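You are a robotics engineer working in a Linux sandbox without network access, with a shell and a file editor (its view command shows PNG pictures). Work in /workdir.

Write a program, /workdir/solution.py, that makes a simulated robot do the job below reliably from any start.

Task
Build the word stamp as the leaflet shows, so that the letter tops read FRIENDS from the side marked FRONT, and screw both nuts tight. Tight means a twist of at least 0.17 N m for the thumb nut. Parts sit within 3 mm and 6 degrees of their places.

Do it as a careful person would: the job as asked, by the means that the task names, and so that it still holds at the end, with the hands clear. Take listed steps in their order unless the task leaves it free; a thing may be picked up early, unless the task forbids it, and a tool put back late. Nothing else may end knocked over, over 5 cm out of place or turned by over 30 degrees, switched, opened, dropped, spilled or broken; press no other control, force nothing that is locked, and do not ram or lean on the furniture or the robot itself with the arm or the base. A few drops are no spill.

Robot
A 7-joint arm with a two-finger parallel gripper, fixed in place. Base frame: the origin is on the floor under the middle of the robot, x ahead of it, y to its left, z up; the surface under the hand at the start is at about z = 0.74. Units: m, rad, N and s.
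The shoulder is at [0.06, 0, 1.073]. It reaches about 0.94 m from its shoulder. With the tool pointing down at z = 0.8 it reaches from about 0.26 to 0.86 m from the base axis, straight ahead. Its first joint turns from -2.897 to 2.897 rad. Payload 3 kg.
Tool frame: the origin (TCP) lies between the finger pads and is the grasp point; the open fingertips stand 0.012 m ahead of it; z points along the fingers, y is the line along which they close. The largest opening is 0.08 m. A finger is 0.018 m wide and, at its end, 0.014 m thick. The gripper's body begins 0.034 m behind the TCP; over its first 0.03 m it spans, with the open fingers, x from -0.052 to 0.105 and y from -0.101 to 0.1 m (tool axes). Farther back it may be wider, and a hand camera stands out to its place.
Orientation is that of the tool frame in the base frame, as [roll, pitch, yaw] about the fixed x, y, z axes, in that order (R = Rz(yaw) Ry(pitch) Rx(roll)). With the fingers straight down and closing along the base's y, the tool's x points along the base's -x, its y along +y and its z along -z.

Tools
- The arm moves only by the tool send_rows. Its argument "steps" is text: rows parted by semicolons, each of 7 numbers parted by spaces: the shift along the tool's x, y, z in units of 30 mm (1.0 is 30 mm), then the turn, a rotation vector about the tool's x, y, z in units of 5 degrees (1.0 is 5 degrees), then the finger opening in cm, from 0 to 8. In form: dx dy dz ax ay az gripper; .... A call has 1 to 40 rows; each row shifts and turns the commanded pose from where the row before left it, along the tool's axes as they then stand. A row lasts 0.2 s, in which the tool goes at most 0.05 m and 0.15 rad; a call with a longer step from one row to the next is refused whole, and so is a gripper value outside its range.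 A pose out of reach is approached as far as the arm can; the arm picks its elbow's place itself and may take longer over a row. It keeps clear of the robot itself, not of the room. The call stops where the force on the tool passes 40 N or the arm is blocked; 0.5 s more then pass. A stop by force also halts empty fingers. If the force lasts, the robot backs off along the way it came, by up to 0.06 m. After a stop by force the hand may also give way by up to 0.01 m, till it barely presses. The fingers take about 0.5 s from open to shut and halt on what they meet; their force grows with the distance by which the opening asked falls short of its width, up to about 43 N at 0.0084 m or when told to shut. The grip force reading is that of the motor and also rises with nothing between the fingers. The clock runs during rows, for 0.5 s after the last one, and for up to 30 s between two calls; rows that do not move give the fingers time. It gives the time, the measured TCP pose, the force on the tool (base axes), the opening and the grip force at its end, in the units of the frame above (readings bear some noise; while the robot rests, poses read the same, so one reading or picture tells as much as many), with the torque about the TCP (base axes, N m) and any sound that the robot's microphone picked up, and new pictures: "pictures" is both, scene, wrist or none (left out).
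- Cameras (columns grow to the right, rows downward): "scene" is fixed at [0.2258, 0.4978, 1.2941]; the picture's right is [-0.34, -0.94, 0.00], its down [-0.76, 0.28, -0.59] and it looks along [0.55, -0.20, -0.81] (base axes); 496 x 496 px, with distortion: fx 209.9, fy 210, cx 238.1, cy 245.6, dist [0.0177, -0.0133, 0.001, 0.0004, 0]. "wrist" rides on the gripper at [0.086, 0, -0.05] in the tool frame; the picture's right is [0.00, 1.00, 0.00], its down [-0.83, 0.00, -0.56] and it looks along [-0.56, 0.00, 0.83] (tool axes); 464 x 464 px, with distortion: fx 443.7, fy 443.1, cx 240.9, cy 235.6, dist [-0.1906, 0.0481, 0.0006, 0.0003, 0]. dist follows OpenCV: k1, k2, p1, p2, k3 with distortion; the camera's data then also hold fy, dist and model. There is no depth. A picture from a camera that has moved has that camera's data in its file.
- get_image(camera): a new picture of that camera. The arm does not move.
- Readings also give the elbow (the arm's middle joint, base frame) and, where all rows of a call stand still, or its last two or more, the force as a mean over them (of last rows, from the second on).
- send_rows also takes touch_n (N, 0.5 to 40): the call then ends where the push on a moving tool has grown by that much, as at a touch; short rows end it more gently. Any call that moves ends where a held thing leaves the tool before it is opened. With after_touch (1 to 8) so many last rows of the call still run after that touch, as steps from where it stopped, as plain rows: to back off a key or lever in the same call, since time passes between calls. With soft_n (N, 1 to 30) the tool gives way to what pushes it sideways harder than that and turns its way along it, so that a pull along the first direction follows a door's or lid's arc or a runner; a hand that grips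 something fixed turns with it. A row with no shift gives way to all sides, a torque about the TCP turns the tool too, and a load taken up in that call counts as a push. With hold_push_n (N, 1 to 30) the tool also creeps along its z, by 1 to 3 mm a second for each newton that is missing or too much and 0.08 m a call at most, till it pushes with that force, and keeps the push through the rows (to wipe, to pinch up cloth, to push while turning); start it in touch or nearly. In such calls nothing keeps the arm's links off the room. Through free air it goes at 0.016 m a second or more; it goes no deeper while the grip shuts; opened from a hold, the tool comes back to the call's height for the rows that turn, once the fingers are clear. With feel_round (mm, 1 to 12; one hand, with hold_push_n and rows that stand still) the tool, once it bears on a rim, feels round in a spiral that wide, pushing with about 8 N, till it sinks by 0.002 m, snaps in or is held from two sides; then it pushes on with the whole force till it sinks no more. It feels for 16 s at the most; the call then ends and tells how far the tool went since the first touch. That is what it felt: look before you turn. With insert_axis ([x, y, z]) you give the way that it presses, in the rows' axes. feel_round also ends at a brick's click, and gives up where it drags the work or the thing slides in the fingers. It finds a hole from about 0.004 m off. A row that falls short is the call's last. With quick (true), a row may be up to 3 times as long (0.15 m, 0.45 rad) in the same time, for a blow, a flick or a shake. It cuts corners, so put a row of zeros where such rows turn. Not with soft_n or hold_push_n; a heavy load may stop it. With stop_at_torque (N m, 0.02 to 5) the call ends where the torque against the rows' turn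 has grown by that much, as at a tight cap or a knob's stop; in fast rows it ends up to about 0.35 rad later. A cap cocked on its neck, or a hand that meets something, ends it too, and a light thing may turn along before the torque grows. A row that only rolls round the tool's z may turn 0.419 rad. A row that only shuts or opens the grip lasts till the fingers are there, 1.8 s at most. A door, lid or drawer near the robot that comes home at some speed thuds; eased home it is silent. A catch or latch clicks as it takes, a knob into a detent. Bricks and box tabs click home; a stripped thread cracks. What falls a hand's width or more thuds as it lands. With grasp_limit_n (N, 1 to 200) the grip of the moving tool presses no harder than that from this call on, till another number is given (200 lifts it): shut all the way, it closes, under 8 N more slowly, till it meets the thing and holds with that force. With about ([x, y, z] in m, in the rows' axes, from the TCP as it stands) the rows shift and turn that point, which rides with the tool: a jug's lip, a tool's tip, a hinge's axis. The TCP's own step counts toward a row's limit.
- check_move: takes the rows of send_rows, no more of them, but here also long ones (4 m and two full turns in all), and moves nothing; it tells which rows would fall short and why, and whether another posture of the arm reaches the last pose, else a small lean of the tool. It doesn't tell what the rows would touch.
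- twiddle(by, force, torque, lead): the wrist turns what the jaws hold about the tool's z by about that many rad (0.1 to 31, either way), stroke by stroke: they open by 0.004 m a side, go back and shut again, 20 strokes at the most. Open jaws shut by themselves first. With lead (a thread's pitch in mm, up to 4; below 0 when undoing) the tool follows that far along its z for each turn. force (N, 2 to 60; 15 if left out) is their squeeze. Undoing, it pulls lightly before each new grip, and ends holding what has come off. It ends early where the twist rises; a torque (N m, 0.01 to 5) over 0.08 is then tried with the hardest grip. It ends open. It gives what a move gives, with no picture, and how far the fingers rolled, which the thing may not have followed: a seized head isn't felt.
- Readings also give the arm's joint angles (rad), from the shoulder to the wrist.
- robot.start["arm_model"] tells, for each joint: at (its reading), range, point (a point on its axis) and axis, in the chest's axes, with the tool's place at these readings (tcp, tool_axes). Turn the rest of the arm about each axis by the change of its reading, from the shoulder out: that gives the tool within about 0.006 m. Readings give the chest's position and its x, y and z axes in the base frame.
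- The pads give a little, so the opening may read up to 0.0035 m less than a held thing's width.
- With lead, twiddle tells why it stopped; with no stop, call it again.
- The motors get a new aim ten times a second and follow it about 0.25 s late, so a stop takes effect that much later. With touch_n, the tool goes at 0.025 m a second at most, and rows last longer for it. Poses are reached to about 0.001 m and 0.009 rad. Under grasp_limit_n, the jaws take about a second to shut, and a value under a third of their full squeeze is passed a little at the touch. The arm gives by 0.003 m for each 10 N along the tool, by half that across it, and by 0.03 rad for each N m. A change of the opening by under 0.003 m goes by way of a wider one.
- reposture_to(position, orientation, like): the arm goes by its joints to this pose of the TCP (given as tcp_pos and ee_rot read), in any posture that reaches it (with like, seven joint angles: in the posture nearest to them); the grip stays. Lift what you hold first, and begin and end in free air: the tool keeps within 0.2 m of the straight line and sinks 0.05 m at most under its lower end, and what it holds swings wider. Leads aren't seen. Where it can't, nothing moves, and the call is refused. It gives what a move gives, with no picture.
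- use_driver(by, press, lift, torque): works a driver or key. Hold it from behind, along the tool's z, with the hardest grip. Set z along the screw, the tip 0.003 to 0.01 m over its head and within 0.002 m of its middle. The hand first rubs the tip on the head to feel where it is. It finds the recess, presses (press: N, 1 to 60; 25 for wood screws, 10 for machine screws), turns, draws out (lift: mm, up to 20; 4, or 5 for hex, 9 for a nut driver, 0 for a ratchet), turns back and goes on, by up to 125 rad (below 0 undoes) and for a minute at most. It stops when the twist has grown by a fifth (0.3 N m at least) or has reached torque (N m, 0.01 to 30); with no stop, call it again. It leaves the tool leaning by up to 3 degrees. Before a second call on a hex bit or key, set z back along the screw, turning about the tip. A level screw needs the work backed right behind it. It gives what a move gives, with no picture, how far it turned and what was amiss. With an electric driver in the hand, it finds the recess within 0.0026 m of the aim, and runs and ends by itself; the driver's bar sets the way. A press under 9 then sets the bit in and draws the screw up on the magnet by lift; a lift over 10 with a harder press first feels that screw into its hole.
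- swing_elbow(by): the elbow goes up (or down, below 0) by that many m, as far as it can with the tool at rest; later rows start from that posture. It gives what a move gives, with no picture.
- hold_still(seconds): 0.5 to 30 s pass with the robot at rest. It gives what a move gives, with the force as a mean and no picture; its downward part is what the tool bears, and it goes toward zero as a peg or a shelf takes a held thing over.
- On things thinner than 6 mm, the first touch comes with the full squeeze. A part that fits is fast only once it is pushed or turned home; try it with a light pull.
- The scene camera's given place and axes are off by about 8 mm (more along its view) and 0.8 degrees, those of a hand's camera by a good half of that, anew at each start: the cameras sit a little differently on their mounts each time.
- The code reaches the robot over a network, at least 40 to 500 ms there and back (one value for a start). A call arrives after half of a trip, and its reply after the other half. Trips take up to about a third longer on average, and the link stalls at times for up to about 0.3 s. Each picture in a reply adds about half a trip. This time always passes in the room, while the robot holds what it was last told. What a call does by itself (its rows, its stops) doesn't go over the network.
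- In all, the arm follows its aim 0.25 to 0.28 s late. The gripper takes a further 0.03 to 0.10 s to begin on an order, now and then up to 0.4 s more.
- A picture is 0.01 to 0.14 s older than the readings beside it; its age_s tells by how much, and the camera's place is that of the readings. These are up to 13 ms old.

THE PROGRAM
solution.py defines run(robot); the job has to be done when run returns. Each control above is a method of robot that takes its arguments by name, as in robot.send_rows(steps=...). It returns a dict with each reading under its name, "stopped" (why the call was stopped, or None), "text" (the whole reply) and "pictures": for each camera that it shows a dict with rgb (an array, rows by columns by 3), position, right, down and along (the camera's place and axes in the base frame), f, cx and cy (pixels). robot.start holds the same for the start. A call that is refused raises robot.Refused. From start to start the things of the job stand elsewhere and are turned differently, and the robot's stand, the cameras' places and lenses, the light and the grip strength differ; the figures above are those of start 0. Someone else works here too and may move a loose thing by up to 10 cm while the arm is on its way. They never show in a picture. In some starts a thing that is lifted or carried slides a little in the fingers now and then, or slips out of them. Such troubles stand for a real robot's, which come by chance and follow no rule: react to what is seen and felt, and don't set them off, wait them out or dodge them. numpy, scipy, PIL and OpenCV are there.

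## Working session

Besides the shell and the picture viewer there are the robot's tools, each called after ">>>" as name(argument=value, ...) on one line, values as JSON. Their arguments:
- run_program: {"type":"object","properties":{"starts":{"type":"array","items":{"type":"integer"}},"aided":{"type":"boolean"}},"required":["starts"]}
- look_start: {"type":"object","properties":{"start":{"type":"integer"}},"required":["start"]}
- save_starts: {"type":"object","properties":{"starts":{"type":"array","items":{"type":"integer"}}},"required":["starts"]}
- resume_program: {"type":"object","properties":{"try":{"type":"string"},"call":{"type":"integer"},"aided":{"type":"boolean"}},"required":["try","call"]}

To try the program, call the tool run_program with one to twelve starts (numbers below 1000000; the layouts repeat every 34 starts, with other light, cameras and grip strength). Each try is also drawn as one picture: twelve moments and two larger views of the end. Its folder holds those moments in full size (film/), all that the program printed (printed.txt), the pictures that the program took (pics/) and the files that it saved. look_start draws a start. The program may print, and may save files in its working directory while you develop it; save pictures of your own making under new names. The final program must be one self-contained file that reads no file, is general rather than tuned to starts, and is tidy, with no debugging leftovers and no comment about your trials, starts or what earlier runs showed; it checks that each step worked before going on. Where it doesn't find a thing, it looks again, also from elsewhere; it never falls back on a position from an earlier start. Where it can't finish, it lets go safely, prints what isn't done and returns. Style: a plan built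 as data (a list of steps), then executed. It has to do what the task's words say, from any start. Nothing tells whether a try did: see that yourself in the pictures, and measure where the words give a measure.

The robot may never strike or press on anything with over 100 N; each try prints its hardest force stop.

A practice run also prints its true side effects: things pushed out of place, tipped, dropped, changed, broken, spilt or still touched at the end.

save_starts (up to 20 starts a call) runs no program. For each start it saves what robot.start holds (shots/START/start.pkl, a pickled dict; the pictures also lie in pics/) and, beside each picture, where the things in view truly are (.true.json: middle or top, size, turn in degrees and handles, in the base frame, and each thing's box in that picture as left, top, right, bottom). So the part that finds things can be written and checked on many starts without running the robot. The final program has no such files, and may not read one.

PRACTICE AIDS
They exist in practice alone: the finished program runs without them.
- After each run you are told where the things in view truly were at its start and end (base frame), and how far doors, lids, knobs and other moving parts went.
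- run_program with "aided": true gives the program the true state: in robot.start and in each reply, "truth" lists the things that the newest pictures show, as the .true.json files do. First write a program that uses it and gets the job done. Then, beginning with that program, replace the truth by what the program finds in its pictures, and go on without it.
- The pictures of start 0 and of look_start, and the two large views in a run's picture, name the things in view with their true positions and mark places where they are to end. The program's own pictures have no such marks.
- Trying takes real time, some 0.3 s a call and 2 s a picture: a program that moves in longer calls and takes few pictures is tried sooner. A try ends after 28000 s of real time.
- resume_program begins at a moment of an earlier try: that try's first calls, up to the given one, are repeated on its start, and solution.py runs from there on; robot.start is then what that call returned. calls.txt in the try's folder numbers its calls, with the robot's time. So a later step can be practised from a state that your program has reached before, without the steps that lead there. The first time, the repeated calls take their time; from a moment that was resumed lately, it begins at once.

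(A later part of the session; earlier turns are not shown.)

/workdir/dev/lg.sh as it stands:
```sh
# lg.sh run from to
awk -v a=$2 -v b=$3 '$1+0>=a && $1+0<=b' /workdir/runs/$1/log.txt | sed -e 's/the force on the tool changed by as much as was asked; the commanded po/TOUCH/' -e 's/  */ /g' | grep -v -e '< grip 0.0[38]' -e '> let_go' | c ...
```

>>> run_program(starts=[143,145,149,150,152,154,155,156,157,159], aided=true)

```text
start 143: the program ran to its end; ended at 4160 s after 1976 calls; force stops 0; side effects: none; picture: runs/014_start143/film.png
truly, at the start (base frame, m): red letter peg middle [0.691, -0.019, 0.767], turned 107.0 degrees; orange letter peg middle [0.704, -0.201, 0.767], turned 175.0 degrees; yellow letter peg middle [0.373, 0.067, 0.758], turned 99.0 degrees; green letter peg middle [0.763, 0.167, 0.767], turned -58.0 degrees; teal letter peg middle [0.463, -0.018, 0.758], turned -131.0 degrees; blue letter peg middle [0.455, -0.082, 0.758], turned 117.0 degrees; purple letter peg middle [0.76, 0.23, 0.758], turned 27.0 degrees; handle bar middle [0.744, -0.391, 0.765], turned 81.0 degrees; letter frame middle [0.623, -0.18, 0.794], turned -90.0 degrees; pink letter peg middle [0.573, 0.093, 0.767], turned -90.0 degrees; word stamp board middle [0.658, -0.18, 0.757], turned -90.0 degrees; grey letter peg middle [0.643, 0.093, 0.767], turned -90.0 degrees; black letter peg middle [0.713, 0.093, 0.767], turned -90.0 degrees
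truly, at the end (base frame, m): 
557 set peg E in its socket: the peg E slipped out of the fingers
1036 put the right nut on its stud: the right nut slipped out of the fingers
1527 put the right nut on its stud: the right nut does not sit in its place
1982 put the right nut on its stud: the right nut does not sit in its place
2426 put the right nut on its stud: the right nut does not sit in its place
2890 put the right nut on its stud: the right nut does not sit in its place
3372 put the right nut on its stud: the right nut does not sit in its place
3682 put the right nut on its stud: the right nut is not where it was seen
4152 put the right nut on its stud: the right nut does not sit in its place
4160 Not done: put the right nut on its stud; run the nuts down; draw the left nut snug; tighten the right nut; tighten the left nut; try the right nut again

start 145: the program ran to its end; ended at 2752 s after 1164 calls; force stops 0; side effects: none; picture: runs/014_start145/film.png
truly, at the start (base frame, m): red letter peg middle [0.475, 0.264, 0.758], turned 124.0 degrees; orange letter peg middle [0.501, 0.534, 0.767], turned 13.0 degrees; yellow letter peg middle [0.536, 0.506, 0.767], turned -20.0 degrees; green letter peg middle [0.439, 0.738, 0.767], turned -119.0 degrees; teal letter peg middle [0.287, 0.71, 0.758], turned 109.0 degrees; blue letter peg middle [0.688, 0.438, 0.767], turned -73.0 degrees; purple letter peg middle [0.21, 0.692, 0.758], turned -101.0 degrees; handle bar middle [0.742, 0.069, 0.765], turned 138.0 degrees; thumb nut middle [0.687, 0.194, 0.756], turned 49.0 degrees; thumb nut middle [0.73, 0.165, 0.756], turned 135.0 degrees; pink letter peg middle [0.339, 0.542, 0.767], turned -45.0 degrees; grey letter peg middle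 [0.389, 0.591, 0.767], turned -45.0 degrees; black letter peg middle [0.438, 0.641, 0.767], turned -45.0 degrees
truly, at the end (base frame, m): red letter peg middle [0.527, 0.425, 0.778], turned -45.0 degrees; orange letter peg middle [0.541, 0.411, 0.778], turned -45.0 degrees; yellow letter peg middle [0.555, 0.397, 0.778], turned -46.0 degrees; green letter peg middle [0.568, 0.383, 0.778], turned -45.0 degrees; teal letter peg middle [0.582, 0.37, 0.778], turned -45.0 degrees; blue letter peg middle [0.596, 0.356, 0.778], turned -45.0 degrees; purple letter peg middle [0.61, 0.342, 0.778], turned -44.0 degrees; handle bar middle [0.725, 0.013, 0.753], turned 144.0 degrees; thumb nut middle [0.687, 0.194, 0.756], turned 49.0 degrees; thumb nut middle [0.73, 0.165, 0.756], turned 135.0 degrees; letter frame middle [0.568, 0.384, 0.794], turned -45.0 degrees; word stamp board middle [0.593, 0.409, 0.757], turned -45.0 degrees; pink letter peg middle [0.339, 0.542, 0.767], turned -45.0 degrees; grey letter peg middle [0.389, 0.591, 0.767], turned -45.0 degrees; word stamp leaflet middle [0.762, 0.578, 0.873], turned -45.0 degrees; black letter peg middle [0.438, 0.641, 0.767], turned -45.0 degrees
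243 set peg F in its socket: the peg F slipped out of the fingers
362 set peg F in its socket: the peg F slipped out of the fingers
491 set peg F in its socket: the peg F slipped out of the fingers
1221 lay the handle bar over the studs: the handle bar slipped out of the fingers
1371 lay the handle bar over the studs: the handle bar is not where it was seen
1760 lay the handle bar over the studs: can't find the handle bar
1987 lay the handle bar over the studs: the handle bar is not where it was seen
2133 lay the handle bar over the studs: the handle bar is not where it was seen
2465 lay the handle bar over the studs: can't find the handle bar
2609 lay the handle bar over the studs: the handle bar is not where it was seen
2744 lay the handle bar over the studs: the fingers did not get hold of the handle bar
2752 Not done: lay the handle bar over the studs; put the left nut on its stud; put the right nut on its stud; run the nuts down; draw the left nut snug; tighten the right nut; tighten the left nut; try the right nut again

start 149: the program ran to its end; ended at 1963 s after 859 calls; force stops 0; side effects: none; picture: runs/014_start149/film.png
truly, at the start (base frame, m): red letter peg middle [0.643, 0.197, 0.767], turned -148.0 degrees; orange letter peg middle [0.209, 0.379, 0.758], turned 106.0 degrees; yellow letter peg middle [0.555, 0.191, 0.758], turned 167.0 degrees; green letter peg middle [0.394, 0.418, 0.767], turned -85.0 degrees; teal letter peg middle [0.39, 0.583, 0.767], turned 28.0 degrees; blue letter peg middle [0.361, 0.555, 0.767], turned 29.0 degrees; purple letter peg middle [0.607, 0.511, 0.767], turned -134.0 degrees; handle bar middle [0.832, 0.27, 0.765], turned 138.0 degrees; thumb nut middle [0.754, 0.129, 0.756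], turned -167.0 degrees; thumb nut middle [0.801, 0.094, 0.756], turned 135.0 degrees; letter frame middle [0.639, 0.313, 0.794], turned -45.0 degrees; word stamp board middle [0.663, 0.338, 0.757], turned -45.0 degrees
truly, at the end (base frame, m): red letter peg middle [0.597, 0.355, 0.778], turned -45.0 degrees; orange letter peg middle [0.611, 0.341, 0.778], turned -45.0 degrees; yellow letter peg middle [0.625, 0.327, 0.778], turned -45.0 degrees; green letter peg middle [0.639, 0.313, 0.778], turned -45.0 degrees; teal letter peg middle [0.653, 0.299, 0.778], turned -45.0 degrees; blue letter peg middle [0.666, 0.285, 0.778], turned -45.0 degrees; purple letter peg middle [0.68, 0.271, 0.778], turned -45.0 degrees; handle bar middle [0.639, 0.313, 0.813], turned -45.0 degrees; thumb nut middle [0.704, 0.248, 0.814], turned 111.0 degrees; thumb nut middle [0.574, 0.378, 0.814], turned 25.0 degrees; letter frame middle [0.639, 0.313, 0.794], turned -45.0 degrees; word stamp board middle [0.663, 0.338, 0.757], turned -45.0 degrees; pink letter peg middle [0.41, 0.471, 0.767], turned -45.0 degrees; grey letter peg middle [0.46, 0.52, 0.767], turned -45.0 degrees; black letter peg middle [0.509, 0.57, 0.767], turned -45.0 degrees; word stamp leaflet middle [0.865, 0.518, 0.873], turned -45.0 degrees
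911 lay the handle bar over the studs: the handle bar is not where it was seen
1051 put the left nut on its stud: the left nut slipped out of the fingers
1186 put the right nut on its stud: the right nut slipped out of the fingers
1962 The stamp reads FRIENDS and both nuts are tight.

start 150: the program ran to its end; ended at 5523 s after 2229 calls; force stops 1, the hardest at 40 N; side effects: none; picture: runs/014_start150/film.png
truly, at the start (base frame, m): red letter peg middle [0.713, -0.028, 0.767], turned 28.0 degrees; orange letter peg middle [0.596, -0.083, 0.767], turned -128.0 degrees; yellow letter peg middle [0.726, 0.129, 0.767], turned -7.0 degrees; green letter peg middle [0.713, -0.204, 0.767], turned 71.0 degrees; teal letter peg middle [0.743, -0.114, 0.767], turned -14.0 degrees; blue letter peg middle [0.762, -0.066, 0.767], turned -91.0 degrees; purple letter peg middle [0.685, -0.109, 0.767], turned 113.0 degrees; handle bar middle [0.499, -0.43, 0.763], turned -69.0 degrees; thumb nut middle [0.583, -0.43, 0.756], turned 90.0 degrees; thumb nut middle [0.583, -0.5, 0.756], turned 90.0 degrees; pink letter peg middle [0.573, 0.043, 0.767], turned -90.0 degrees; letter frame middle [0.623, -0.23, 0.794], turned -90.0 degrees; grey letter peg middle [0.643, 0.043, 0.767], turned -90.0 degrees; word stamp board middle [0.658, -0.23, 0.757], turned -90.0 degrees; black letter peg middle [0.713, 0.043, 0.767], turned -90.0 degrees
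truly, at the end (base frame, m): red letter peg middle [0.623, -0.172, 0.778], turned -90.0 degrees; orange letter peg middle [0.623, -0.192, 0.778], turned -90.0 degrees; yellow letter peg middle [0.624, -0.211, 0.778], turned -90.0 degrees; green letter peg middle [0.623, -0.231, 0.778], turned -90.0 degrees; teal letter peg middle [0.623, -0.25, 0.778], turned -89.0 degrees; blue letter peg middle [0.624, -0.27, 0.778], turned -89.0 degrees; purple letter peg middle [0.623, -0.289, 0.778], turned -89.0 degrees; handle bar middle [0.623, -0.23, 0.813], turned -90.0 degrees; thumb nut middle [0.623, -0.139, 0.82], turned -172.0 degrees; thumb nut middle [0.37, -0.432, 0.747], turned 59.0 degrees; letter frame middle [0.623, -0.231, 0.794], turned -90.0 degrees; word stamp board middle [0.658, -0.23, 0.757], turned -90.0 degrees; pink letter peg middle [0.573, 0.043, 0.767], turned -90.0 degrees; grey letter peg middle [0.643, 0.043, 0.767], turned -90.0 degrees; black letter peg middle [0.713, 0.043, 0.767], turned -90.0 degrees; word stamp leaflet middle [0.915, -0.178, 0.873], turned -89.0 degrees
659 set peg N in its socket: the peg N slipped out of the fingers
1347 put the left nut on its stud: the left nut is not where it was seen
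1390 put the left nut on its stud: the left nut slipped out of the fingers
1545 put the right nut on its stud: the right nut slipped out of the fingers
2137 put the right nut on its stud: the right nut does not sit in its place
2683 put the right nut on its stud: the right nut does not sit in its place
3247 put the right nut on its stud: the right nut does not sit in its place
3812 put the right nut on its stud: the right nut does not sit in its place
4379 put the right nut on its stud: the right nut does not sit in its place
4960 put the right nut on its stud: the right nut does not sit in its place
5513 put the right nut on its stud: the right nut does not sit in its place
5522 Not done: put the right nut on its stud; run the nuts down; draw the left nut snug; tighten the right nut; tighten the left nut; try the right nut again

start 152: the program ran to its end; ended at 5660 s after 4289 calls; force stops 0; side effects: none; picture: runs/014_start152/film.png
truly, at the start (base frame, m): red letter peg middle [0.607, 0.503, 0.767], turned 164.0 degrees; orange letter peg middle [0.503, 0.544, 0.767], turned -166.0 degrees; yellow letter peg middle [0.459, 0.36, 0.767], turned 161.0 degrees; green letter peg middle [0.343, 0.681, 0.758], turned -135.0 degrees; teal letter peg middle [0.534, 0.63, 0.767], turned -131.0 degrees; blue letter peg middle [0.542, 0.297, 0.767], turned -43.0 degrees; purple letter peg middle [0.241, 0.582, 0.758], turned -37.0 degrees; handle bar middle [0.828, 0.248, 0.765], turned -18.0 degrees; thumb nut middle [0.716, 0.179, 0.756], turned 135.0 degrees; thumb nut middle [0.765, 0.143, 0.756], turned 125.0 degrees; pink letter peg middle [0.375, 0.506, 0.767], turned -45.0 degrees
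truly, at the end (base frame, m): red letter peg middle [0.561, 0.391, 0.778], turned -45.0 degrees; orange letter peg middle [0.574, 0.377, 0.778], turned -45.0 degrees; yellow letter peg middle [0.588, 0.363, 0.778], turned -45.0 degrees; green letter peg middle [0.602, 0.349, 0.778], turned -45.0 degrees; teal letter peg middle [0.615, 0.335, 0.778], turned -45.0 degrees; blue letter peg middle [0.629, 0.321, 0.778], turned -45.0 degrees; purple letter peg middle [0.643, 0.308, 0.778], turned -45.0 degrees; handle bar middle [0.602, 0.349, 0.813], turned -46.0 degrees; thumb nut middle [0.538, 0.415, 0.814], turned -1.0 degrees; thumb nut middle [0.667, 0.284, 0.814], turned -115.0 degrees; letter frame middle [0.602, 0.349, 0.794], turned -45.0 degrees; word stamp board middle [0.627, 0.373, 0.757], turned -45.0 degrees; black letter peg middle [0.474, 0.606, 0.767], turned -45.0 degrees; word stamp leaflet middle [0.802, 0.57, 0.873], turned -46.0 degrees
534 set peg N in its socket: the peg N slipped out of the fingers
788 set peg S in its socket: the peg S slipped out of the fingers
940 lay the handle bar over the studs: the handle bar slipped out of the fingers
1059 put the left nut on its stud: the left nut slipped out of the fingers
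2121 tighten the right nut: the right nut does not come tight on the bar
2581 tighten the right nut: the right nut does not come tight on the bar
3107 tighten the right nut: the right nut does not come tight on the bar
3646 tighten the right nut: the right nut does not come tight on the bar
4151 tighten the right nut: the right nut does not come tight on the bar
4647 tighten the right nut: the right nut does not come tight on the bar
5148 tighten the right nut: the right nut does not come tight on the bar
5656 tighten the right nut: the right nut does not come tight on the bar
5660 Not done: tighten the right nut; tighten the left nut; try the right nut again

start 154: the program ran to its end; ended at 4681 s after 3322 calls; force stops 0; side effects: none; picture: runs/014_start154/film.png
truly, at the start (base frame, m): red letter peg middle [0.506, -0.254, 0.758], turned -124.0 degrees; orange letter peg middle [0.548, -0.158, 0.767], turned 1.0 degrees; yellow letter peg middle [0.466, -0.103, 0.758], turned 139.0 degrees; green letter peg middle [0.686, -0.175, 0.767], turned 115.0 degrees; teal letter peg middle [0.547, 0.178, 0.758], turned -153.0 degrees; blue letter peg middle [0.784, 0.008, 0.767], turned 108.0 degrees; purple letter peg middle [0.808, 0.192, 0.75], turned 42.0 degrees; handle bar middle [0.67, -0.553, 0.765], turned 97.0 degrees; thumb nut middle [0.595, -0.418, 0.756], turned 1.0 degrees; thumb nut middle [0.589, -0.512, 0.756], turned -155.0 degrees; letter frame middle [0.623, -0.23, 0.794], turned -90.0 degrees; word stamp board middle [0.658, -0.23, 0.757], turned -90.0 degrees
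truly, at the end (base frame, m): red letter peg middle [0.624, -0.171, 0.778], turned -90.0 degrees; orange letter peg middle [0.624, -0.19, 0.778], turned -90.0 degrees; yellow letter peg middle [0.623, -0.21, 0.778], turned -90.0 degrees; green letter peg middle [0.623, -0.229, 0.778], turned -90.0 degrees; teal letter peg middle [0.623, -0.249, 0.778], turned -90.0 degrees; blue letter peg middle [0.623, -0.268, 0.778], turned -90.0 degrees; purple letter peg middle [0.623, -0.288, 0.778], turned -90.0 degrees; handle bar middle [0.624, -0.229, 0.813], turned -90.0 degrees; thumb nut middle [0.624, -0.138, 0.814], turned -77.0 degrees; thumb nut middle [0.623, -0.322, 0.814], turned 157.0 degrees; letter frame middle [0.624, -0.23, 0.794], turned -90.0 degrees; word stamp board middle [0.659, -0.23, 0.757], turned -90.0 degrees; pink letter peg middle [0.573, 0.043, 0.767], turned -90.0 degrees; grey letter peg middle [0.643, 0.043, 0.767], turned -90.0 degrees; black letter peg middle [0.714, 0.043, 0.767], turned -90.0 degrees; word stamp leaflet middle [0.929, -0.275, 0.873], turned -91.0 degrees
281 set peg R in its socket: the peg R slipped out of the fingers
342 set peg R in its socket: the peg R is not where it was seen
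943 lay the handle bar over the studs: the handle bar slipped out of the fingers
1070 put the left nut on its stud: the left nut is not where it was seen
1134 put the left nut on its stud: the left nut slipped out of the fingers
1195 put the left nut on its stud: the left nut is not where it was seen
1225 put the left nut on its stud: the left nut is not where it was seen
1358 put the right nut on its stud: the right nut slipped out of the fingers
2235 tighten the right nut: the right nut does not come tight on the bar
2560 tighten the right nut: the right nut does not come tight on the bar
2906 tighten the right nut: the right nut does not come tight on the bar
3252 tighten the right nut: the right nut does not come tight on the bar
3603 tighten the right nut: the right nut does not come tight on the bar
3960 tighten the right nut: the right nut does not come tight on the bar
4310 tighten the right nut: the right nut does not come tight on the bar
4677 tighten the right nut: the right nut does not come tight on the bar
4681 Not done: tighten the right nut; tighten the left nut; try the right nut again

start 155: the program ran to its end; ended at 4867 s after 2273 calls; force stops 0; side effects: none; picture: runs/014_start155/film.png
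truly, at the start (base frame, m): red letter peg middle [0.45, 0.364, 0.767], turned -126.0 degrees; orange letter peg middle [0.67, 0.491, 0.767], turned -72.0 degrees; yellow letter peg middle [0.431, 0.692, 0.767], turned 101.0 degrees; green letter peg middle [0.266, 0.47, 0.758], turned -147.0 degrees; teal letter peg middle [0.605, 0.544, 0.767], turned -22.0 degrees; blue letter peg middle [0.689, 0.394, 0.767], turned 172.0 degrees; purple letter peg middle [0.397, 0.722, 0.758], turned 144.0 degrees; handle bar middle [0.55, 0.216, 0.761], turned 121.0 degrees; thumb nut middle [0.716, 0.179, 0.756], turned 135.0 degrees; thumb nut middle [0.766, 0.107, 0.756], turned 102.0 degrees; pink letter peg middle [0.375, 0.506, 0.767], turned -45.0 degrees; grey letter peg middle [0.424, 0.556, 0.767], turned -45.0 degrees
truly, at the end (base frame, m): red letter peg middle [0.562, 0.389, 0.778], turned -45.0 degrees; orange letter peg middle [0.576, 0.376, 0.778], turned -45.0 degrees; yellow letter peg middle [0.589, 0.361, 0.778], turned -45.0 degrees; green letter peg middle [0.603, 0.347, 0.778], turned -45.0 degrees; teal letter peg middle [0.617, 0.334, 0.778], turned -45.0 degrees; blue letter peg middle [0.631, 0.32, 0.778], turned -44.0 degrees; purple letter peg middle [0.644, 0.306, 0.778], turned -45.0 degrees; handle bar middle [0.603, 0.347, 0.813], turned 135.0 degrees; thumb nut middle [0.572, 0.035, 0.75], turned 136.0 degrees; thumb nut middle [0.766, 0.107, 0.756], turned 102.0 degrees; letter frame middle [0.603, 0.348, 0.794], turned -45.0 degrees; word stamp board middle [0.628, 0.373, 0.757], turned -45.0 degrees; pink letter peg middle [0.375, 0.506, 0.767], turned -45.0 degrees; grey letter peg middle [0.424, 0.556, 0.767], turned -45.0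 degrees; black letter peg middle [0.474, 0.605, 0.767], turned -45.0 degrees; word stamp leaflet middle [0.852, 0.524, 0.873], turned -43.0 degrees
665 lay the handle bar over the studs: the handle bar slipped out of the fingers
724 lay the handle bar over the studs: the handle bar slipped out of the fingers
832 put the left nut on its stud: the left nut slipped out of the fingers
1438 put the left nut on its stud: the left nut does not sit in its place
1993 put the left nut on its stud: the left nut does not sit in its place
2522 put the left nut on its stud: the left nut does not sit in its place
3106 put the left nut on its stud: the left nut does not sit in its place
3699 put the left nut on its stud: the left nut does not sit in its place
4257 put the left nut on its stud: the left nut does not sit in its place
4851 put the left nut on its stud: the left nut does not sit in its place
4867 Not done: put the left nut on its stud; put the right nut on its stud; run the nuts down; draw the left nut snug; tighten the right nut; tighten the left nut; try the right nut again

start 156: the program ran to its end; ended at 1375 s after 604 calls; force stops 0; side effects: none; picture: runs/014_start156/film.png
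truly, at the start (base frame, m): red letter peg middle [0.704, 0.345, 0.767], turned 87.0 degrees; orange letter peg middle [0.55, 0.29, 0.767], turned 151.0 degrees; yellow letter peg middle [0.345, 0.562, 0.758], turned 109.0 degrees; green letter peg middle [0.575, 0.497, 0.767], turned 87.0 degrees; teal letter peg middle [0.642, 0.491, 0.767], turned 85.0 degrees; blue letter peg middle [0.617, 0.083, 0.758], turned -61.0 degrees; purple letter peg middle [0.581, 0.579, 0.767], turned 77.0 degrees; handle bar middle [0.759, 0.017, 0.762], turned -29.0 degrees; thumb nut middle [0.787, 0.108, 0.756], turned 135.0 degrees; thumb nut middle [0.822, 0.059, 0.756], turned 10.0 degrees; pink letter peg middle [0.445, 0.436, 0.767], turned -45.0 degrees; grey letter peg middle [0.495, 0.485, 0.767], turned -45.0 degrees; letter frame middle [0.674, 0.278, 0.794], turned -45.0 degrees; black letter peg middle [0.544, 0.535, 0.767], turned -45.0 degrees; word stamp board middle [0.699, 0.303, 0.757], turned -45.0 degrees
truly, at the end (base frame, m): red letter peg middle [0.632, 0.318, 0.778], turned -45.0 degrees; orange letter peg middle [0.646, 0.304, 0.778], turned -45.0 degrees; yellow letter peg middle [0.66, 0.29, 0.778], turned -46.0 degrees; green letter peg middle [0.674, 0.277, 0.778], turned -45.0 degrees; teal letter peg middle [0.687, 0.263, 0.778], turned -45.0 degrees; blue letter peg middle [0.701, 0.249, 0.778], turned -45.0 degrees; purple letter peg middle [0.715, 0.235, 0.778], turned -45.0 degrees; handle bar middle [0.666, 0.097, 0.753], turned -29.0 degrees; thumb nut middle [0.786, 0.108, 0.756], turned 135.0 degrees; thumb nut middle [0.822, 0.058, 0.756], turned 10.0 degrees; letter frame middle [0.673, 0.277, 0.794], turned -45.0 degrees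; word stamp board middle [0.698, 0.302, 0.757], turned -45.0 degrees; pink letter peg middle [0.445, 0.435, 0.767], turned -45.0 degrees; grey letter peg middle [0.494, 0.484, 0.767], turned -45.0 degrees; black letter peg middle [0.544, 0.534, 0.767], turned -45.0 degrees; word stamp leaflet middle [0.838, 0.521, 0.873], turned -42.0 degrees
585 set peg N in its socket: the peg N slipped out of the fingers
864 lay the handle bar over the studs: the handle bar slipped out of the fingers
964 lay the handle bar over the studs: the handle bar slipped out of the fingers
1133 lay the handle bar over the studs: the handle bar is not where it was seen
1183 lay the handle bar over the studs: the handle bar is not where it was seen
1228 lay the handle bar over the studs: the handle bar is not where it was seen
1277 lay the handle bar over the studs: the fingers did not get hold of the handle bar
1320 lay the handle bar over the studs: the handle bar is not where it was seen
1364 lay the handle bar over the studs: the handle bar is not where it was seen
1375 Not done: lay the handle bar over the studs; put the left nut on its stud; put the right nut on its stud; run the nuts down; draw the left nut snug; tighten the right nut; tighten the left nut; try the right nut again

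start 157: the program ran to its end; ended at 3391 s after 1275 calls; force stops 0; side effects: none; picture: runs/014_start157/film.png
truly, at the start (base frame, m): red letter peg middle [0.282, 0.455, 0.758], turned 149.0 degrees; orange letter peg middle [0.542, 0.588, 0.767], turned 148.0 degrees; yellow letter peg middle [0.491, 0.55, 0.767], turned 38.0 degrees; green letter peg middle [0.227, 0.409, 0.758], turned -26.0 degrees; teal letter peg middle [0.438, 0.419, 0.767], turned -11.0 degrees; blue letter peg middle [0.632, 0.532, 0.767], turned 3.0 degrees; purple letter peg middle [0.396, 0.313, 0.758], turned 2.0 degrees; handle bar middle [0.614, 0.474, 0.765], turned 135.0 degrees; thumb nut middle [0.681, 0.214, 0.756], turned 135.0 degrees; thumb nut middle [0.741, 0.156, 0.756], turned 130.0 degrees; pink letter peg middle [0.339, 0.542, 0.767], turned -45.0 degrees; grey letter peg middle [0.389, 0.591, 0.767], turned -45.0 degrees; letter frame middle [0.568, 0.384, 0.794], turned -45.0 degrees
truly, at the end (base frame, m): red letter peg middle [0.527, 0.425, 0.778], turned -45.0 degrees; orange letter peg middle [0.54, 0.411, 0.778], turned -45.0 degrees; yellow letter peg middle [0.554, 0.397, 0.778], turned -46.0 degrees; green letter peg middle [0.568, 0.383, 0.778], turned -44.0 degrees; teal letter peg middle [0.582, 0.37, 0.778], turned -45.0 degrees; blue letter peg middle [0.596, 0.356, 0.778], turned -45.0 degrees; purple letter peg middle [0.609, 0.342, 0.778], turned -45.0 degrees; handle bar middle [0.623, 0.466, 0.762], turned 139.0 degrees; thumb nut middle [0.681, 0.214, 0.756], turned 135.0 degrees; thumb nut middle [0.741, 0.156, 0.756], turned 130.0 degrees; letter frame middle [0.568, 0.384, 0.794], turned -45.0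 degrees; word stamp board middle [0.593, 0.409, 0.757], turned -45.0 degrees; pink letter peg middle [0.339, 0.542, 0.767], turned -45.0 degrees; grey letter peg middle [0.389, 0.591, 0.767], turned -45.0 degrees; black letter peg middle [0.438, 0.641, 0.767], turned -45.0 degrees; word stamp leaflet middle [0.781, 0.595, 0.873], turned -44.0 degrees
293 set peg R in its socket: the peg R slipped out of the fingers
358 set peg R in its socket: the peg R slipped out of the fingers
534 set peg R in its socket: the peg R slipped out of the fingers
923 lay the handle bar over the studs: the handle bar slipped out of the fingers
1302 lay the handle bar over the studs: can't find the handle bar
1655 lay the handle bar over the studs: can't find the handle bar
1988 lay the handle bar over the studs: can't find the handle bar
2315 lay the handle bar over the studs: can't find the handle bar
2666 lay the handle bar over the studs: can't find the handle bar
3046 lay the handle bar over the studs: can't find the handle bar
3378 lay the handle bar over the studs: can't find the handle bar
3391 Not done: lay the handle bar over the studs; put the left nut on its stud; put the right nut on its stud; run the nuts down; draw the left nut snug; tighten the right nut; tighten the left nut; try the right nut again

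start 159: the program ran to its end; ended at 3865 s after 1291 calls; force stops 0; side effects: none; picture: runs/014_start159/film.png
truly, at the start (base frame, m): red letter peg middle [0.564, -0.285, 0.767], turned 148.0 degrees; orange letter peg middle [0.677, -0.203, 0.767], turned -141.0 degrees; yellow letter peg middle [0.715, -0.361, 0.767], turned 103.0 degrees; green letter peg middle [0.492, 0.154, 0.758], turned 109.0 degrees; teal letter peg middle [0.772, -0.139, 0.767], turned -45.0 degrees; blue letter peg middle [0.5, -0.211, 0.758], turned 107.0 degrees; purple letter peg middle [0.688, 0.095, 0.767], turned 150.0 degrees; handle bar middle [0.653, -0.528, 0.765], turned 95.0 degrees; thumb nut middle [0.602, -0.414, 0.756], turned 2.0 degrees; thumb nut middle [0.588, -0.483, 0.756], turned 46.0 degrees; letter frame middle [0.623, -0.23, 0.794], turned -90.0 degrees
truly, at the end (base frame, m): red letter peg middle [0.623, -0.172, 0.778], turned -90.0 degrees; orange letter peg middle [0.623, -0.192, 0.778], turned -90.0 degrees; yellow letter peg middle [0.623, -0.211, 0.778], turned -91.0 degrees; green letter peg middle [0.623, -0.231, 0.778], turned -90.0 degrees; teal letter peg middle [0.623, -0.25, 0.778], turned -91.0 degrees; blue letter peg middle [0.623, -0.269, 0.778], turned -90.0 degrees; purple letter peg middle [0.623, -0.289, 0.778], turned -90.0 degrees; handle bar middle [0.696, -0.406, 0.762], turned 153.0 degrees; thumb nut middle [0.602, -0.414, 0.756], turned 2.0 degrees; letter frame middle [0.623, -0.23, 0.794], turned -90.0 degrees; word stamp board middle [0.658, -0.23, 0.757], turned -90.0 degrees; pink letter peg middle [0.573, 0.043, 0.767], turned -90.0 degrees; grey letter peg middle [0.643, 0.043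, 0.767], turned -90.0 degrees; black letter peg middle [0.713, 0.043, 0.767], turned -90.0 degrees; word stamp leaflet middle [0.928, -0.23, 0.873], turned -90.0 degrees
439 set peg I in its socket: the peg I slipped out of the fingers
975 lay the handle bar over the studs: the handle bar slipped out of the fingers
1376 lay the handle bar over the studs: can't find the handle bar
1801 lay the handle bar over the studs: can't find the handle bar
2223 lay the handle bar over the studs: can't find the handle bar
2625 lay the handle bar over the studs: can't find the handle bar
3026 lay the handle bar over the studs: can't find the handle bar
3434 lay the handle bar over the studs: can't find the handle bar
3854 lay the handle bar over the studs: can't find the handle bar
3865 Not done: lay the handle bar over the studs; put the left nut on its stud; put the right nut on its stud; run the nuts down; draw the left nut snug; tighten the right nut; tighten the left nut; try the right nut again
```

```bash
cd /workdir; cat > dev/tw.sh <<'E'
awk -v a=$2 -v b=$3 '$1+0>=a && $1+0<=b' /workdir/runs/$1/log.txt | sed -e 's/  */ /g' | awk '/> carry_out/{printf "\n## %s %s %s: ",$4,$5,$6} /< twist_felt/{printf "%s%.2f ",$4==12?"*":"",$6} /< wrench/{printf "[%s %s %s]\n",$7,$(NF-2),$NF} /STOP/{printf "STOP "} /< shows (left|right) nut/{printf " -> z%s %s\n",$(NF-2),$(NF-1)}'
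E
sh dev/tw.sh 014_start149 1500 2000; sh dev/tw.sh 014_start152 1500 2590; sh dev/tw.sh 014_start154 1750 2570; grep -h "ff[0-9]" runs/013_*/log.txt | sed 's/.*ff//' | sort -n | awk '{a[NR]=$1} END{print a[1],a[int(NR/4)],a[int(NR/2)],a[int(3*NR/4)],a[NR]}'
```

```text
 -> z37.3 y-140
 -> z36.3 y-169
 -> z36.3 y-134

## draw the left: -0.03 -0.02 -0.01 -0.01 0.01 -0.03 [False gap20.9 ff42.2]
-0.01 0.03 0.01 0.03 0.09 *0.07 0.17 *0.11 [True gap19.6 ff41.7]
 -> z35.3 y70

## tighten the right: -0.01 0.04 0.01 0.01 -0.01 -0.02 [False gap19.8 ff42.2]
0.04 0.00 0.02 -0.01 0.01 0.06 [False gap19.6 ff42.3]
0.07 -0.04 0.05 0.03 0.04 0.01 [False gap19.5 ff42.3]
0.07 0.09 0.09 0.10 0.09 0.10 [False gap19.7 ff41.9]
0.14 0.13 0.17 *0.10 STOP [True gap19.8 ff41.8]
 -> z35.3 y156

## tighten the left: STOP [True gap19.8 ff42.5]
 -> z35.3 y70

## try the right: STOP [True gap19.8 ff41.7]
 -> z35.3 y156

## take the hand:  -> z37.7 y-169

## draw the left: -0.01 -0.01 0.01 -0.04 -0.03 -0.01 [False gap20.2 ff26.3]
-0.01 -0.03 -0.03 -0.01 -0.03 0.01 [False gap19.9 ff25.5]
0.01 -0.01 -0.04 -0.03 -0.03 0.01 [False gap19.7 ff26.0]
-0.01 -0.02 0.00 -0.01 -0.02 -0.04 [False gap19.8 ff26.1]
-0.01 -0.01 -0.03 -0.04 -0.01 0.01 [False gap19.7 ff26.0]
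-0.02 -0.04 0.07 *0.04 0.10 *0.06 0.17 *0.11 [True gap20.2 ff26.1]
 -> z35.7 y40

## tighten the right: 0.01 -0.01 -0.03 0.04 -0.01 0.06 [False gap19.8 ff26.1]
-0.04 -0.01 0.06 0.04 0.04 0.07 [False gap19.8 ff25.4]
0.01 -0.03 0.04 0.02 0.04 0.02 [False gap19.8 ff25.8]
0.06 0.01 0.10 0.09 0.15 0.10 [False gap20.0 ff26.1]
0.10 0.15 0.14 0.21 *0.15 0.06 0.04 [False gap20.0 ff25.9]
0.20 *0.15 -0.01 -0.02 0.14 0.01 -0.07 [False gap20.0 ff26.0]
0.20 *0.17 0.02 -0.03 0.18 *0.15 0.04 0.00 [False gap19.7 ff26.3]
0.18 *0.14 0.04 -0.09 0.17 *0.14 0.00 0.00 [False gap20.0 ff25.9]
0.23 *0.16 -0.03 -0.04 0.21 *0.16 -0.04 -0.02 [False gap20.0 ff26.1]
0.14 -0.03 0.05 0.20 *0.14 -0.03 -0.03 [False gap19.9 ff26.2]
 -> z35.7 y-70
0.18 *0.16 0.04 -0.07 0.13 -0.02 0.01 [False gap20.0 ff26.2]
0.18 *0.15 -0.01 -0.01 0.17 *0.15 0.00 -0.04 [False gap20.0 ff26.0]
0.16 *0.16 0.03 0.00 0.15 0.01 -0.01 [False gap19.9 ff25.8]
0.15 0.01 -0.09 0.14 0.06 -0.04 [False gap19.9 ff26.2]
0.16 *0.15 0.06 -0.02 0.23 *0.15 0.00 0.01 [False gap20.1 ff25.7]
0.23 *0.15 0.06 -0.05 0.18 *0.16 -0.02 -0.01 [False gap20.1 ff26.1]
0.21 *0.19 -0.01 -0.07 0.20 *0.14 0.03 -0.07 [False gap20.0 ff25.4]
0.15 0.02 -0.04 0.24 *0.15 0.03 -0.07 [False gap20.0 ff25.9]
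0.21 *0.16 0.03 -0.05 0.23 *0.16 0.01 -0.02 [False gap19.8 ff26.3]
0.09 0.01 -0.02 0.14 0.03 0.01 [False gap19.9 ff26.3]
 -> z35.7 y-70
 -> z37.3 y148

## draw the left: -0.01 0.01 -0.01 0.00 -0.01 -0.02 [False gap20.0 ff22.5]
-0.02 0.01 -0.02 -0.05 -0.02 -0.01 [False gap19.9 ff22.8]
-0.04 -0.01 -0.01 0.00 -0.01 -0.01 [False gap20.0 ff22.8]
-0.01 -0.01 -0.03 0.01 -0.04 -0.02 [False gap19.9 ff23.4]
-0.01 -0.01 -0.03 -0.01 -0.03 -0.03 [False gap19.7 ff22.9]
0.00 0.03 0.12 *0.06 0.15 *0.09 [True gap19.9 ff23.2]
 -> z35.3 y11

## tighten the right: -0.03 -0.01 -0.04 0.01 0.01 0.02 [False gap20.0 ff23.7]
0.02 0.00 -0.01 0.06 -0.01 0.00 [False gap19.9 ff23.2]
0.03 0.02 0.03 0.01 0.04 0.04 [False gap20.0 ff22.7]
0.09 0.06 0.09 0.05 0.14 0.09 [False gap20.1 ff22.9]
0.08 0.09 0.01 0.01 0.10 0.08 [False gap21.2 ff22.5]
-0.07 0.10 0.10 -0.08 0.10 0.13 [False gap20.7 ff23.4]
0.04 -0.03 0.06 -0.01 -0.09 0.12 [False gap20.9 ff23.3]
0.01 -0.07 0.13 0.06 -0.12 0.10 [False gap20.8 ff22.9]
0.07 -0.07 0.07 -0.01 -0.10 0.12 [False gap20.9 ff22.6]
0.03 -0.09 0.10 0.06 -0.06 0.14 [False gap20.5 ff23.3]
 -> z35.3 y-102
0.03 -0.06 0.07 0.07 -0.07 0.14 [False gap20.7 ff22.7]
-0.01 -0.04 0.17 *0.10 -0.04 -0.09 0.12 [False gap20.7 ff23.5]
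0.08 -0.07 0.10 -0.06 -0.09 0.15 [False gap20.9 ff22.8]
0.04 -0.07 0.15 0.06 -0.11 0.09 [False gap20.7 ff22.7]
0.06 -0.07 0.07 0.03 -0.06 0.13 [False gap20.6 ff23.3]
0.07 -0.04 0.14 0.07 -0.05 0.13 [False gap20.4 ff23.1]
0.09 -0.07 0.09 0.04 -0.04 0.12 [False gap20.0 ff22.6]
0.10 -0.07 0.19 *0.11 0.12 -0.07 0.12 [False gap20.1 ff22.7]
0.07 -0.10 0.19 *0.10 0.14 0.00 0.14 [False gap19.7 ff22.8]
0.10 0.01 0.10 0.14 -0.02 0.12 [False gap19.7 ff22.9]
 -> z35.3 y-112
21.3 24.2 26.4 31.1 39.8
```

```bash
cd /workdir; for r in 150:1545:1800 155:832:1100 143:1036:1250; do IFS=: read s a b <<E
$r
E
echo == $s; sh dev/lg.sh 014_start$s $a $b 175 | grep -E "choose_hold|spot_for|recognise|DROP" | sed -e 's/(v[0-9 v]*) \(left\|right\) nut \[[^]]*\]//' | head -9; done; for s in 145 149 152 154 155 156 157 159; do echo == $s; grep -A60 "DROP handle" runs/014_start$s/log.txt | grep -E "DROP handle|MOVED handle" | sed -e 's/  */ /g' | cut -c1-150; done
```

```text
== 150
 1589.2 < recognise  = ([186.1 9.8 -30.6 h-38.2 t180.0] 0.8355) c[186.1, 9.8, -23.1] T<187.1 9.7 -22.6 y-139 t180> 
 1589.2 < choose_hold right nut True = Hold(c18.4 w22 o36 fits0 rest180 [0.0 0.0 -17.0 h90.0 t0.0]) 4s
 1625.4 < spot_for right nut = [200.0 -250.0 -39.0 h-90.0 t180.0] 
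 1662.5 < recognise  = ([201.1 -251.3 -39.6 h-108.9 t180.0] 0.7522) c[201.1, -251.3, -32.1] T<202.6 -251.4 -31.6 y168 t
 1662.5 < choose_hold right nut True = Hold(c18.4 w22 o36 fits0 rest180 [0.0 0.0 -17.0 h60.0 t0.0]) 
 1697.7 < spot_for right nut = [200.0 -250.0 -39.0 h-90.0 t180.0] 
 1727.4 < recognise  = ([200.4 -250.4 -39.5 h-167.4 t180.0] 0.8304) c[200.4, -250.4, -32.0] T<201.6 -250.4 -31.6 y-172 
 1727.4 < choose_hold right nut True = Hold(c18.4 w22 o36 fits0 rest180 [0.0 0.0 -17.0 h135.0 t0.0]) 
 1757.3 < spot_for right nut = [200.0 -250.0 -39.0 h-90.0 t180.0] 
== 155
 867.2 < recognise  = ([151.8 -17.9 -20.0 h83.2 t90.1] 0.8307) c[144.4, -17.0, -20.0] T<145.5 -18.0 -19.5 y-96 t90> 
 867.2 < choose_hold left nut True = Hold(c10.6 w22 o36 fits0 rest90 [0.0 6.0 -4.5 h-90.0 t95.0]) 
 892.0 < spot_for left nut = [200.0 -250.0 -28.3 h-0.0 t90.0] 
 921.8 < recognise  = ([199.3 -237.1 -28.6 h-179.3 t82.5] 0.5694) c[199.4, -244.5, -29.6] T<200.7 -241.5 -28.5 y180 t90> 
 929.5 < recognise  = ([199.4 -247.1 -26.9 h2.7 t89.0] 0.5825) c[199.1, -239.6, -27.0] T<200.7 -241.5 -28.5 y180 t90> 
 929.5 < recognise  = ([199.1 -248.1 -29.0 h-1.0 t92.2] 0.8141) c[199.2, -240.6, -28.7] T<200.7 -241.5 -28.5 y180 t90> 
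 929.5 < recognise  = ([199.2 -247.4 -27.8 h-0.6 t91.6] 0.5979) c[199.2, -239.9, -27.6] T<200.7 -241.5 -28.5 y180 t90
 929.5 < choose_hold left nut True = Hold(c10.2 w22 o36 fits0 rest90 [0.0 6.0 -5.0 h-90.0 t90.0]) 
 961.8 < spot_for left nut = [200.0 -250.0 -28.3 h-0.0 t90.0] 
== 143
 1069.3 < recognise  = ([196.5 -12.9 -30.5 h117.4 t180.0] 0.8831) c[196.5, -12.9, -23.0] T<195.4 -12.9 -22.6 y107 t180> 
 1069.3 < choose_hold right nut True = Hold(c18.4 w22 o36 fits0 rest180 [0.0 0.0 -17.0 h180.0 t0.0]) 
 1092.3 < spot_for right nut = [160.0 -170.0 -39.0 h-150.0 t180.0] 
 1123.8 < recognise  = ([161.1 -169.5 -39.5 h-98.7 t180.0] 0.8377) c[161.1, -169.5, -32.0] 
 1123.8 < choose_hold right nut True = Hold(c18.4 w22 o36 fits0 rest180 [0.0 0.0 -17.0 h0.0 t0.0]) 6s
 1154.2 < spot_for right nut = [160.0 -170.0 -39.0 h-90.0 t180.0] 
 1179.8 < recognise  = ([159.7 -170.0 -39.4 h119.0 t180.0] 0.8783) c[159.7, -170.0, -31.9] T<158.8 -169.7 -31.6 y-155 t
 1179.8 < choose_hold right nut True = Hold(c18.4 w22 o36 fits0 rest180 [0.0 0.0 -17.0 h60.0 t0.0]) 5s
 1206.0 < spot_for right nut = [160.0 -170.0 -39.0 h-60.0 t180.0] 
== 145
== 149
== 152
 936.6 DROP handle bar [20.4 22.7 84.8 h163.8 t0.1]
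 944.8 MOVED handle bar T<227.8 89.5 -13.3 y27 t1> T<54.4 130.2 -13.3 y148 t0>
== 154
 940.1 DROP handle bar [317.4 -59.8 45.2 h75.9 t17.4]
 950.1 MOVED handle bar T<321.4 48.4 -13.7 y-173 t0> T<299.8 -54.7 -13.7 y-107 t0>
== 155
 662.0 DROP handle bar [20.9 -34.1 72.9 h175.7 t2.5]
 669.1 MOVED handle bar T<56.8 -130.3 -16.5 y166 t8> T<16.4 -147.9 -22.5 y180 t0>
 720.6 DROP handle bar [6.3 -23.9 77.5 h-0.3 t0.2]
 730.4 MOVED handle bar T<15.0 -147.9 -22.5 y180 t0> T<10.8 -153.6 -22.5 y-179 t0>
== 156
 861.6 DROP handle bar [139.3 -56.9 66.4 h9.0 t4.9]
 869.9 MOVED handle bar T<243.9 -125.7 -16.3 y15 t9> T<140.9 -56.0 -3.3 y9 t5>
 961.1 DROP handle bar [102.6 -35.7 77.3 h6.3 t4.2]
 973.7 MOVED handle bar T<139.5 -56.0 -3.3 y9 t5> T<123.6 -133.7 -25.3 y16 t98>
== 157
 920.1 DROP handle bar [-15.3 51.1 67.8 h0.0 t0.4]
 931.5 MOVED handle bar T<-32.6 97.8 -13.7 y180 t1> T<-20.6 97.1 -16.7 y-176 t100>
== 159
 971.9 DROP handle bar [206.6 59.0 63.5 h62.8 t0.2]
 980.6 MOVED handle bar T<299.0 29.6 -13.6 y-175 t0> T<177.0 72.6 -16.6 y-117 t100>
```

```bash
cd /workdir; ls; ls dev runs | head -150; wc -l src/*.py; cat dev/mk.sh
```

```text
dev
pics
runs
shots
solution.py
src
start0
dev:
a.png
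b.png
base.py
col.pkl
col.py
collect.py
data.py
dry.py
ed.py
exp1.py
geo.py
geo2.py
harness.py
ins.py
lay.py
lay2.py
lg.sh
lib.py
m1.py
m2.py
mk.sh
mont.py
ov.py
rec2.txt
rect.py
show.py
sim.py
src_013
t1.py
t_board.py
t_cal.py
t_cam.py
t_geo3.py
t_hand.py
t_nut.py
t_nut2.py
t_paint.py
t_plan.py
t_rec.py
t_reloc.py
t_seat.py
t_sur.py
t_top.py
t_why.py
top.py
tw.sh
wall.py
x0.npy

runs:
002_start1
004_start0
005_start14
006_start0
007_start10
007_start8
008_start10
008_start38
008_start45
008_start49
008_start51
008_start52
008_start56
008_start8
009_start0
009_start21
009_start24
009_start29
009_start33
010_start0
010_start5
010_start8
011_start0
011_start44
011_start5
011_start56
011_start67
011_start8
012_start44
013_start103
013_start104
013_start105
013_start106
013_start108
013_start113
013_start114
013_start117
013_start119
013_start129
013_start130
013_start132
014_start143
014_start145
014_start149
014_start150
014_start152
014_start154
014_start155
014_start156
014_start157
014_start159
  131 src/a_base.py
  190 src/b_kit.py
  230 src/c_view.py
  251 src/d_find.py
  153 src/e_arm.py
  175 src/f_bench.py
  130 src/g_hold.py
  304 src/h_steps.py
 1564 total
cd /workdir; cat src/*.py > dev/lib.py
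case "$1" in dev) cat dev/lib.py dev/harness.py > solution.py;; final) cp dev/lib.py solution.py;; esac
```

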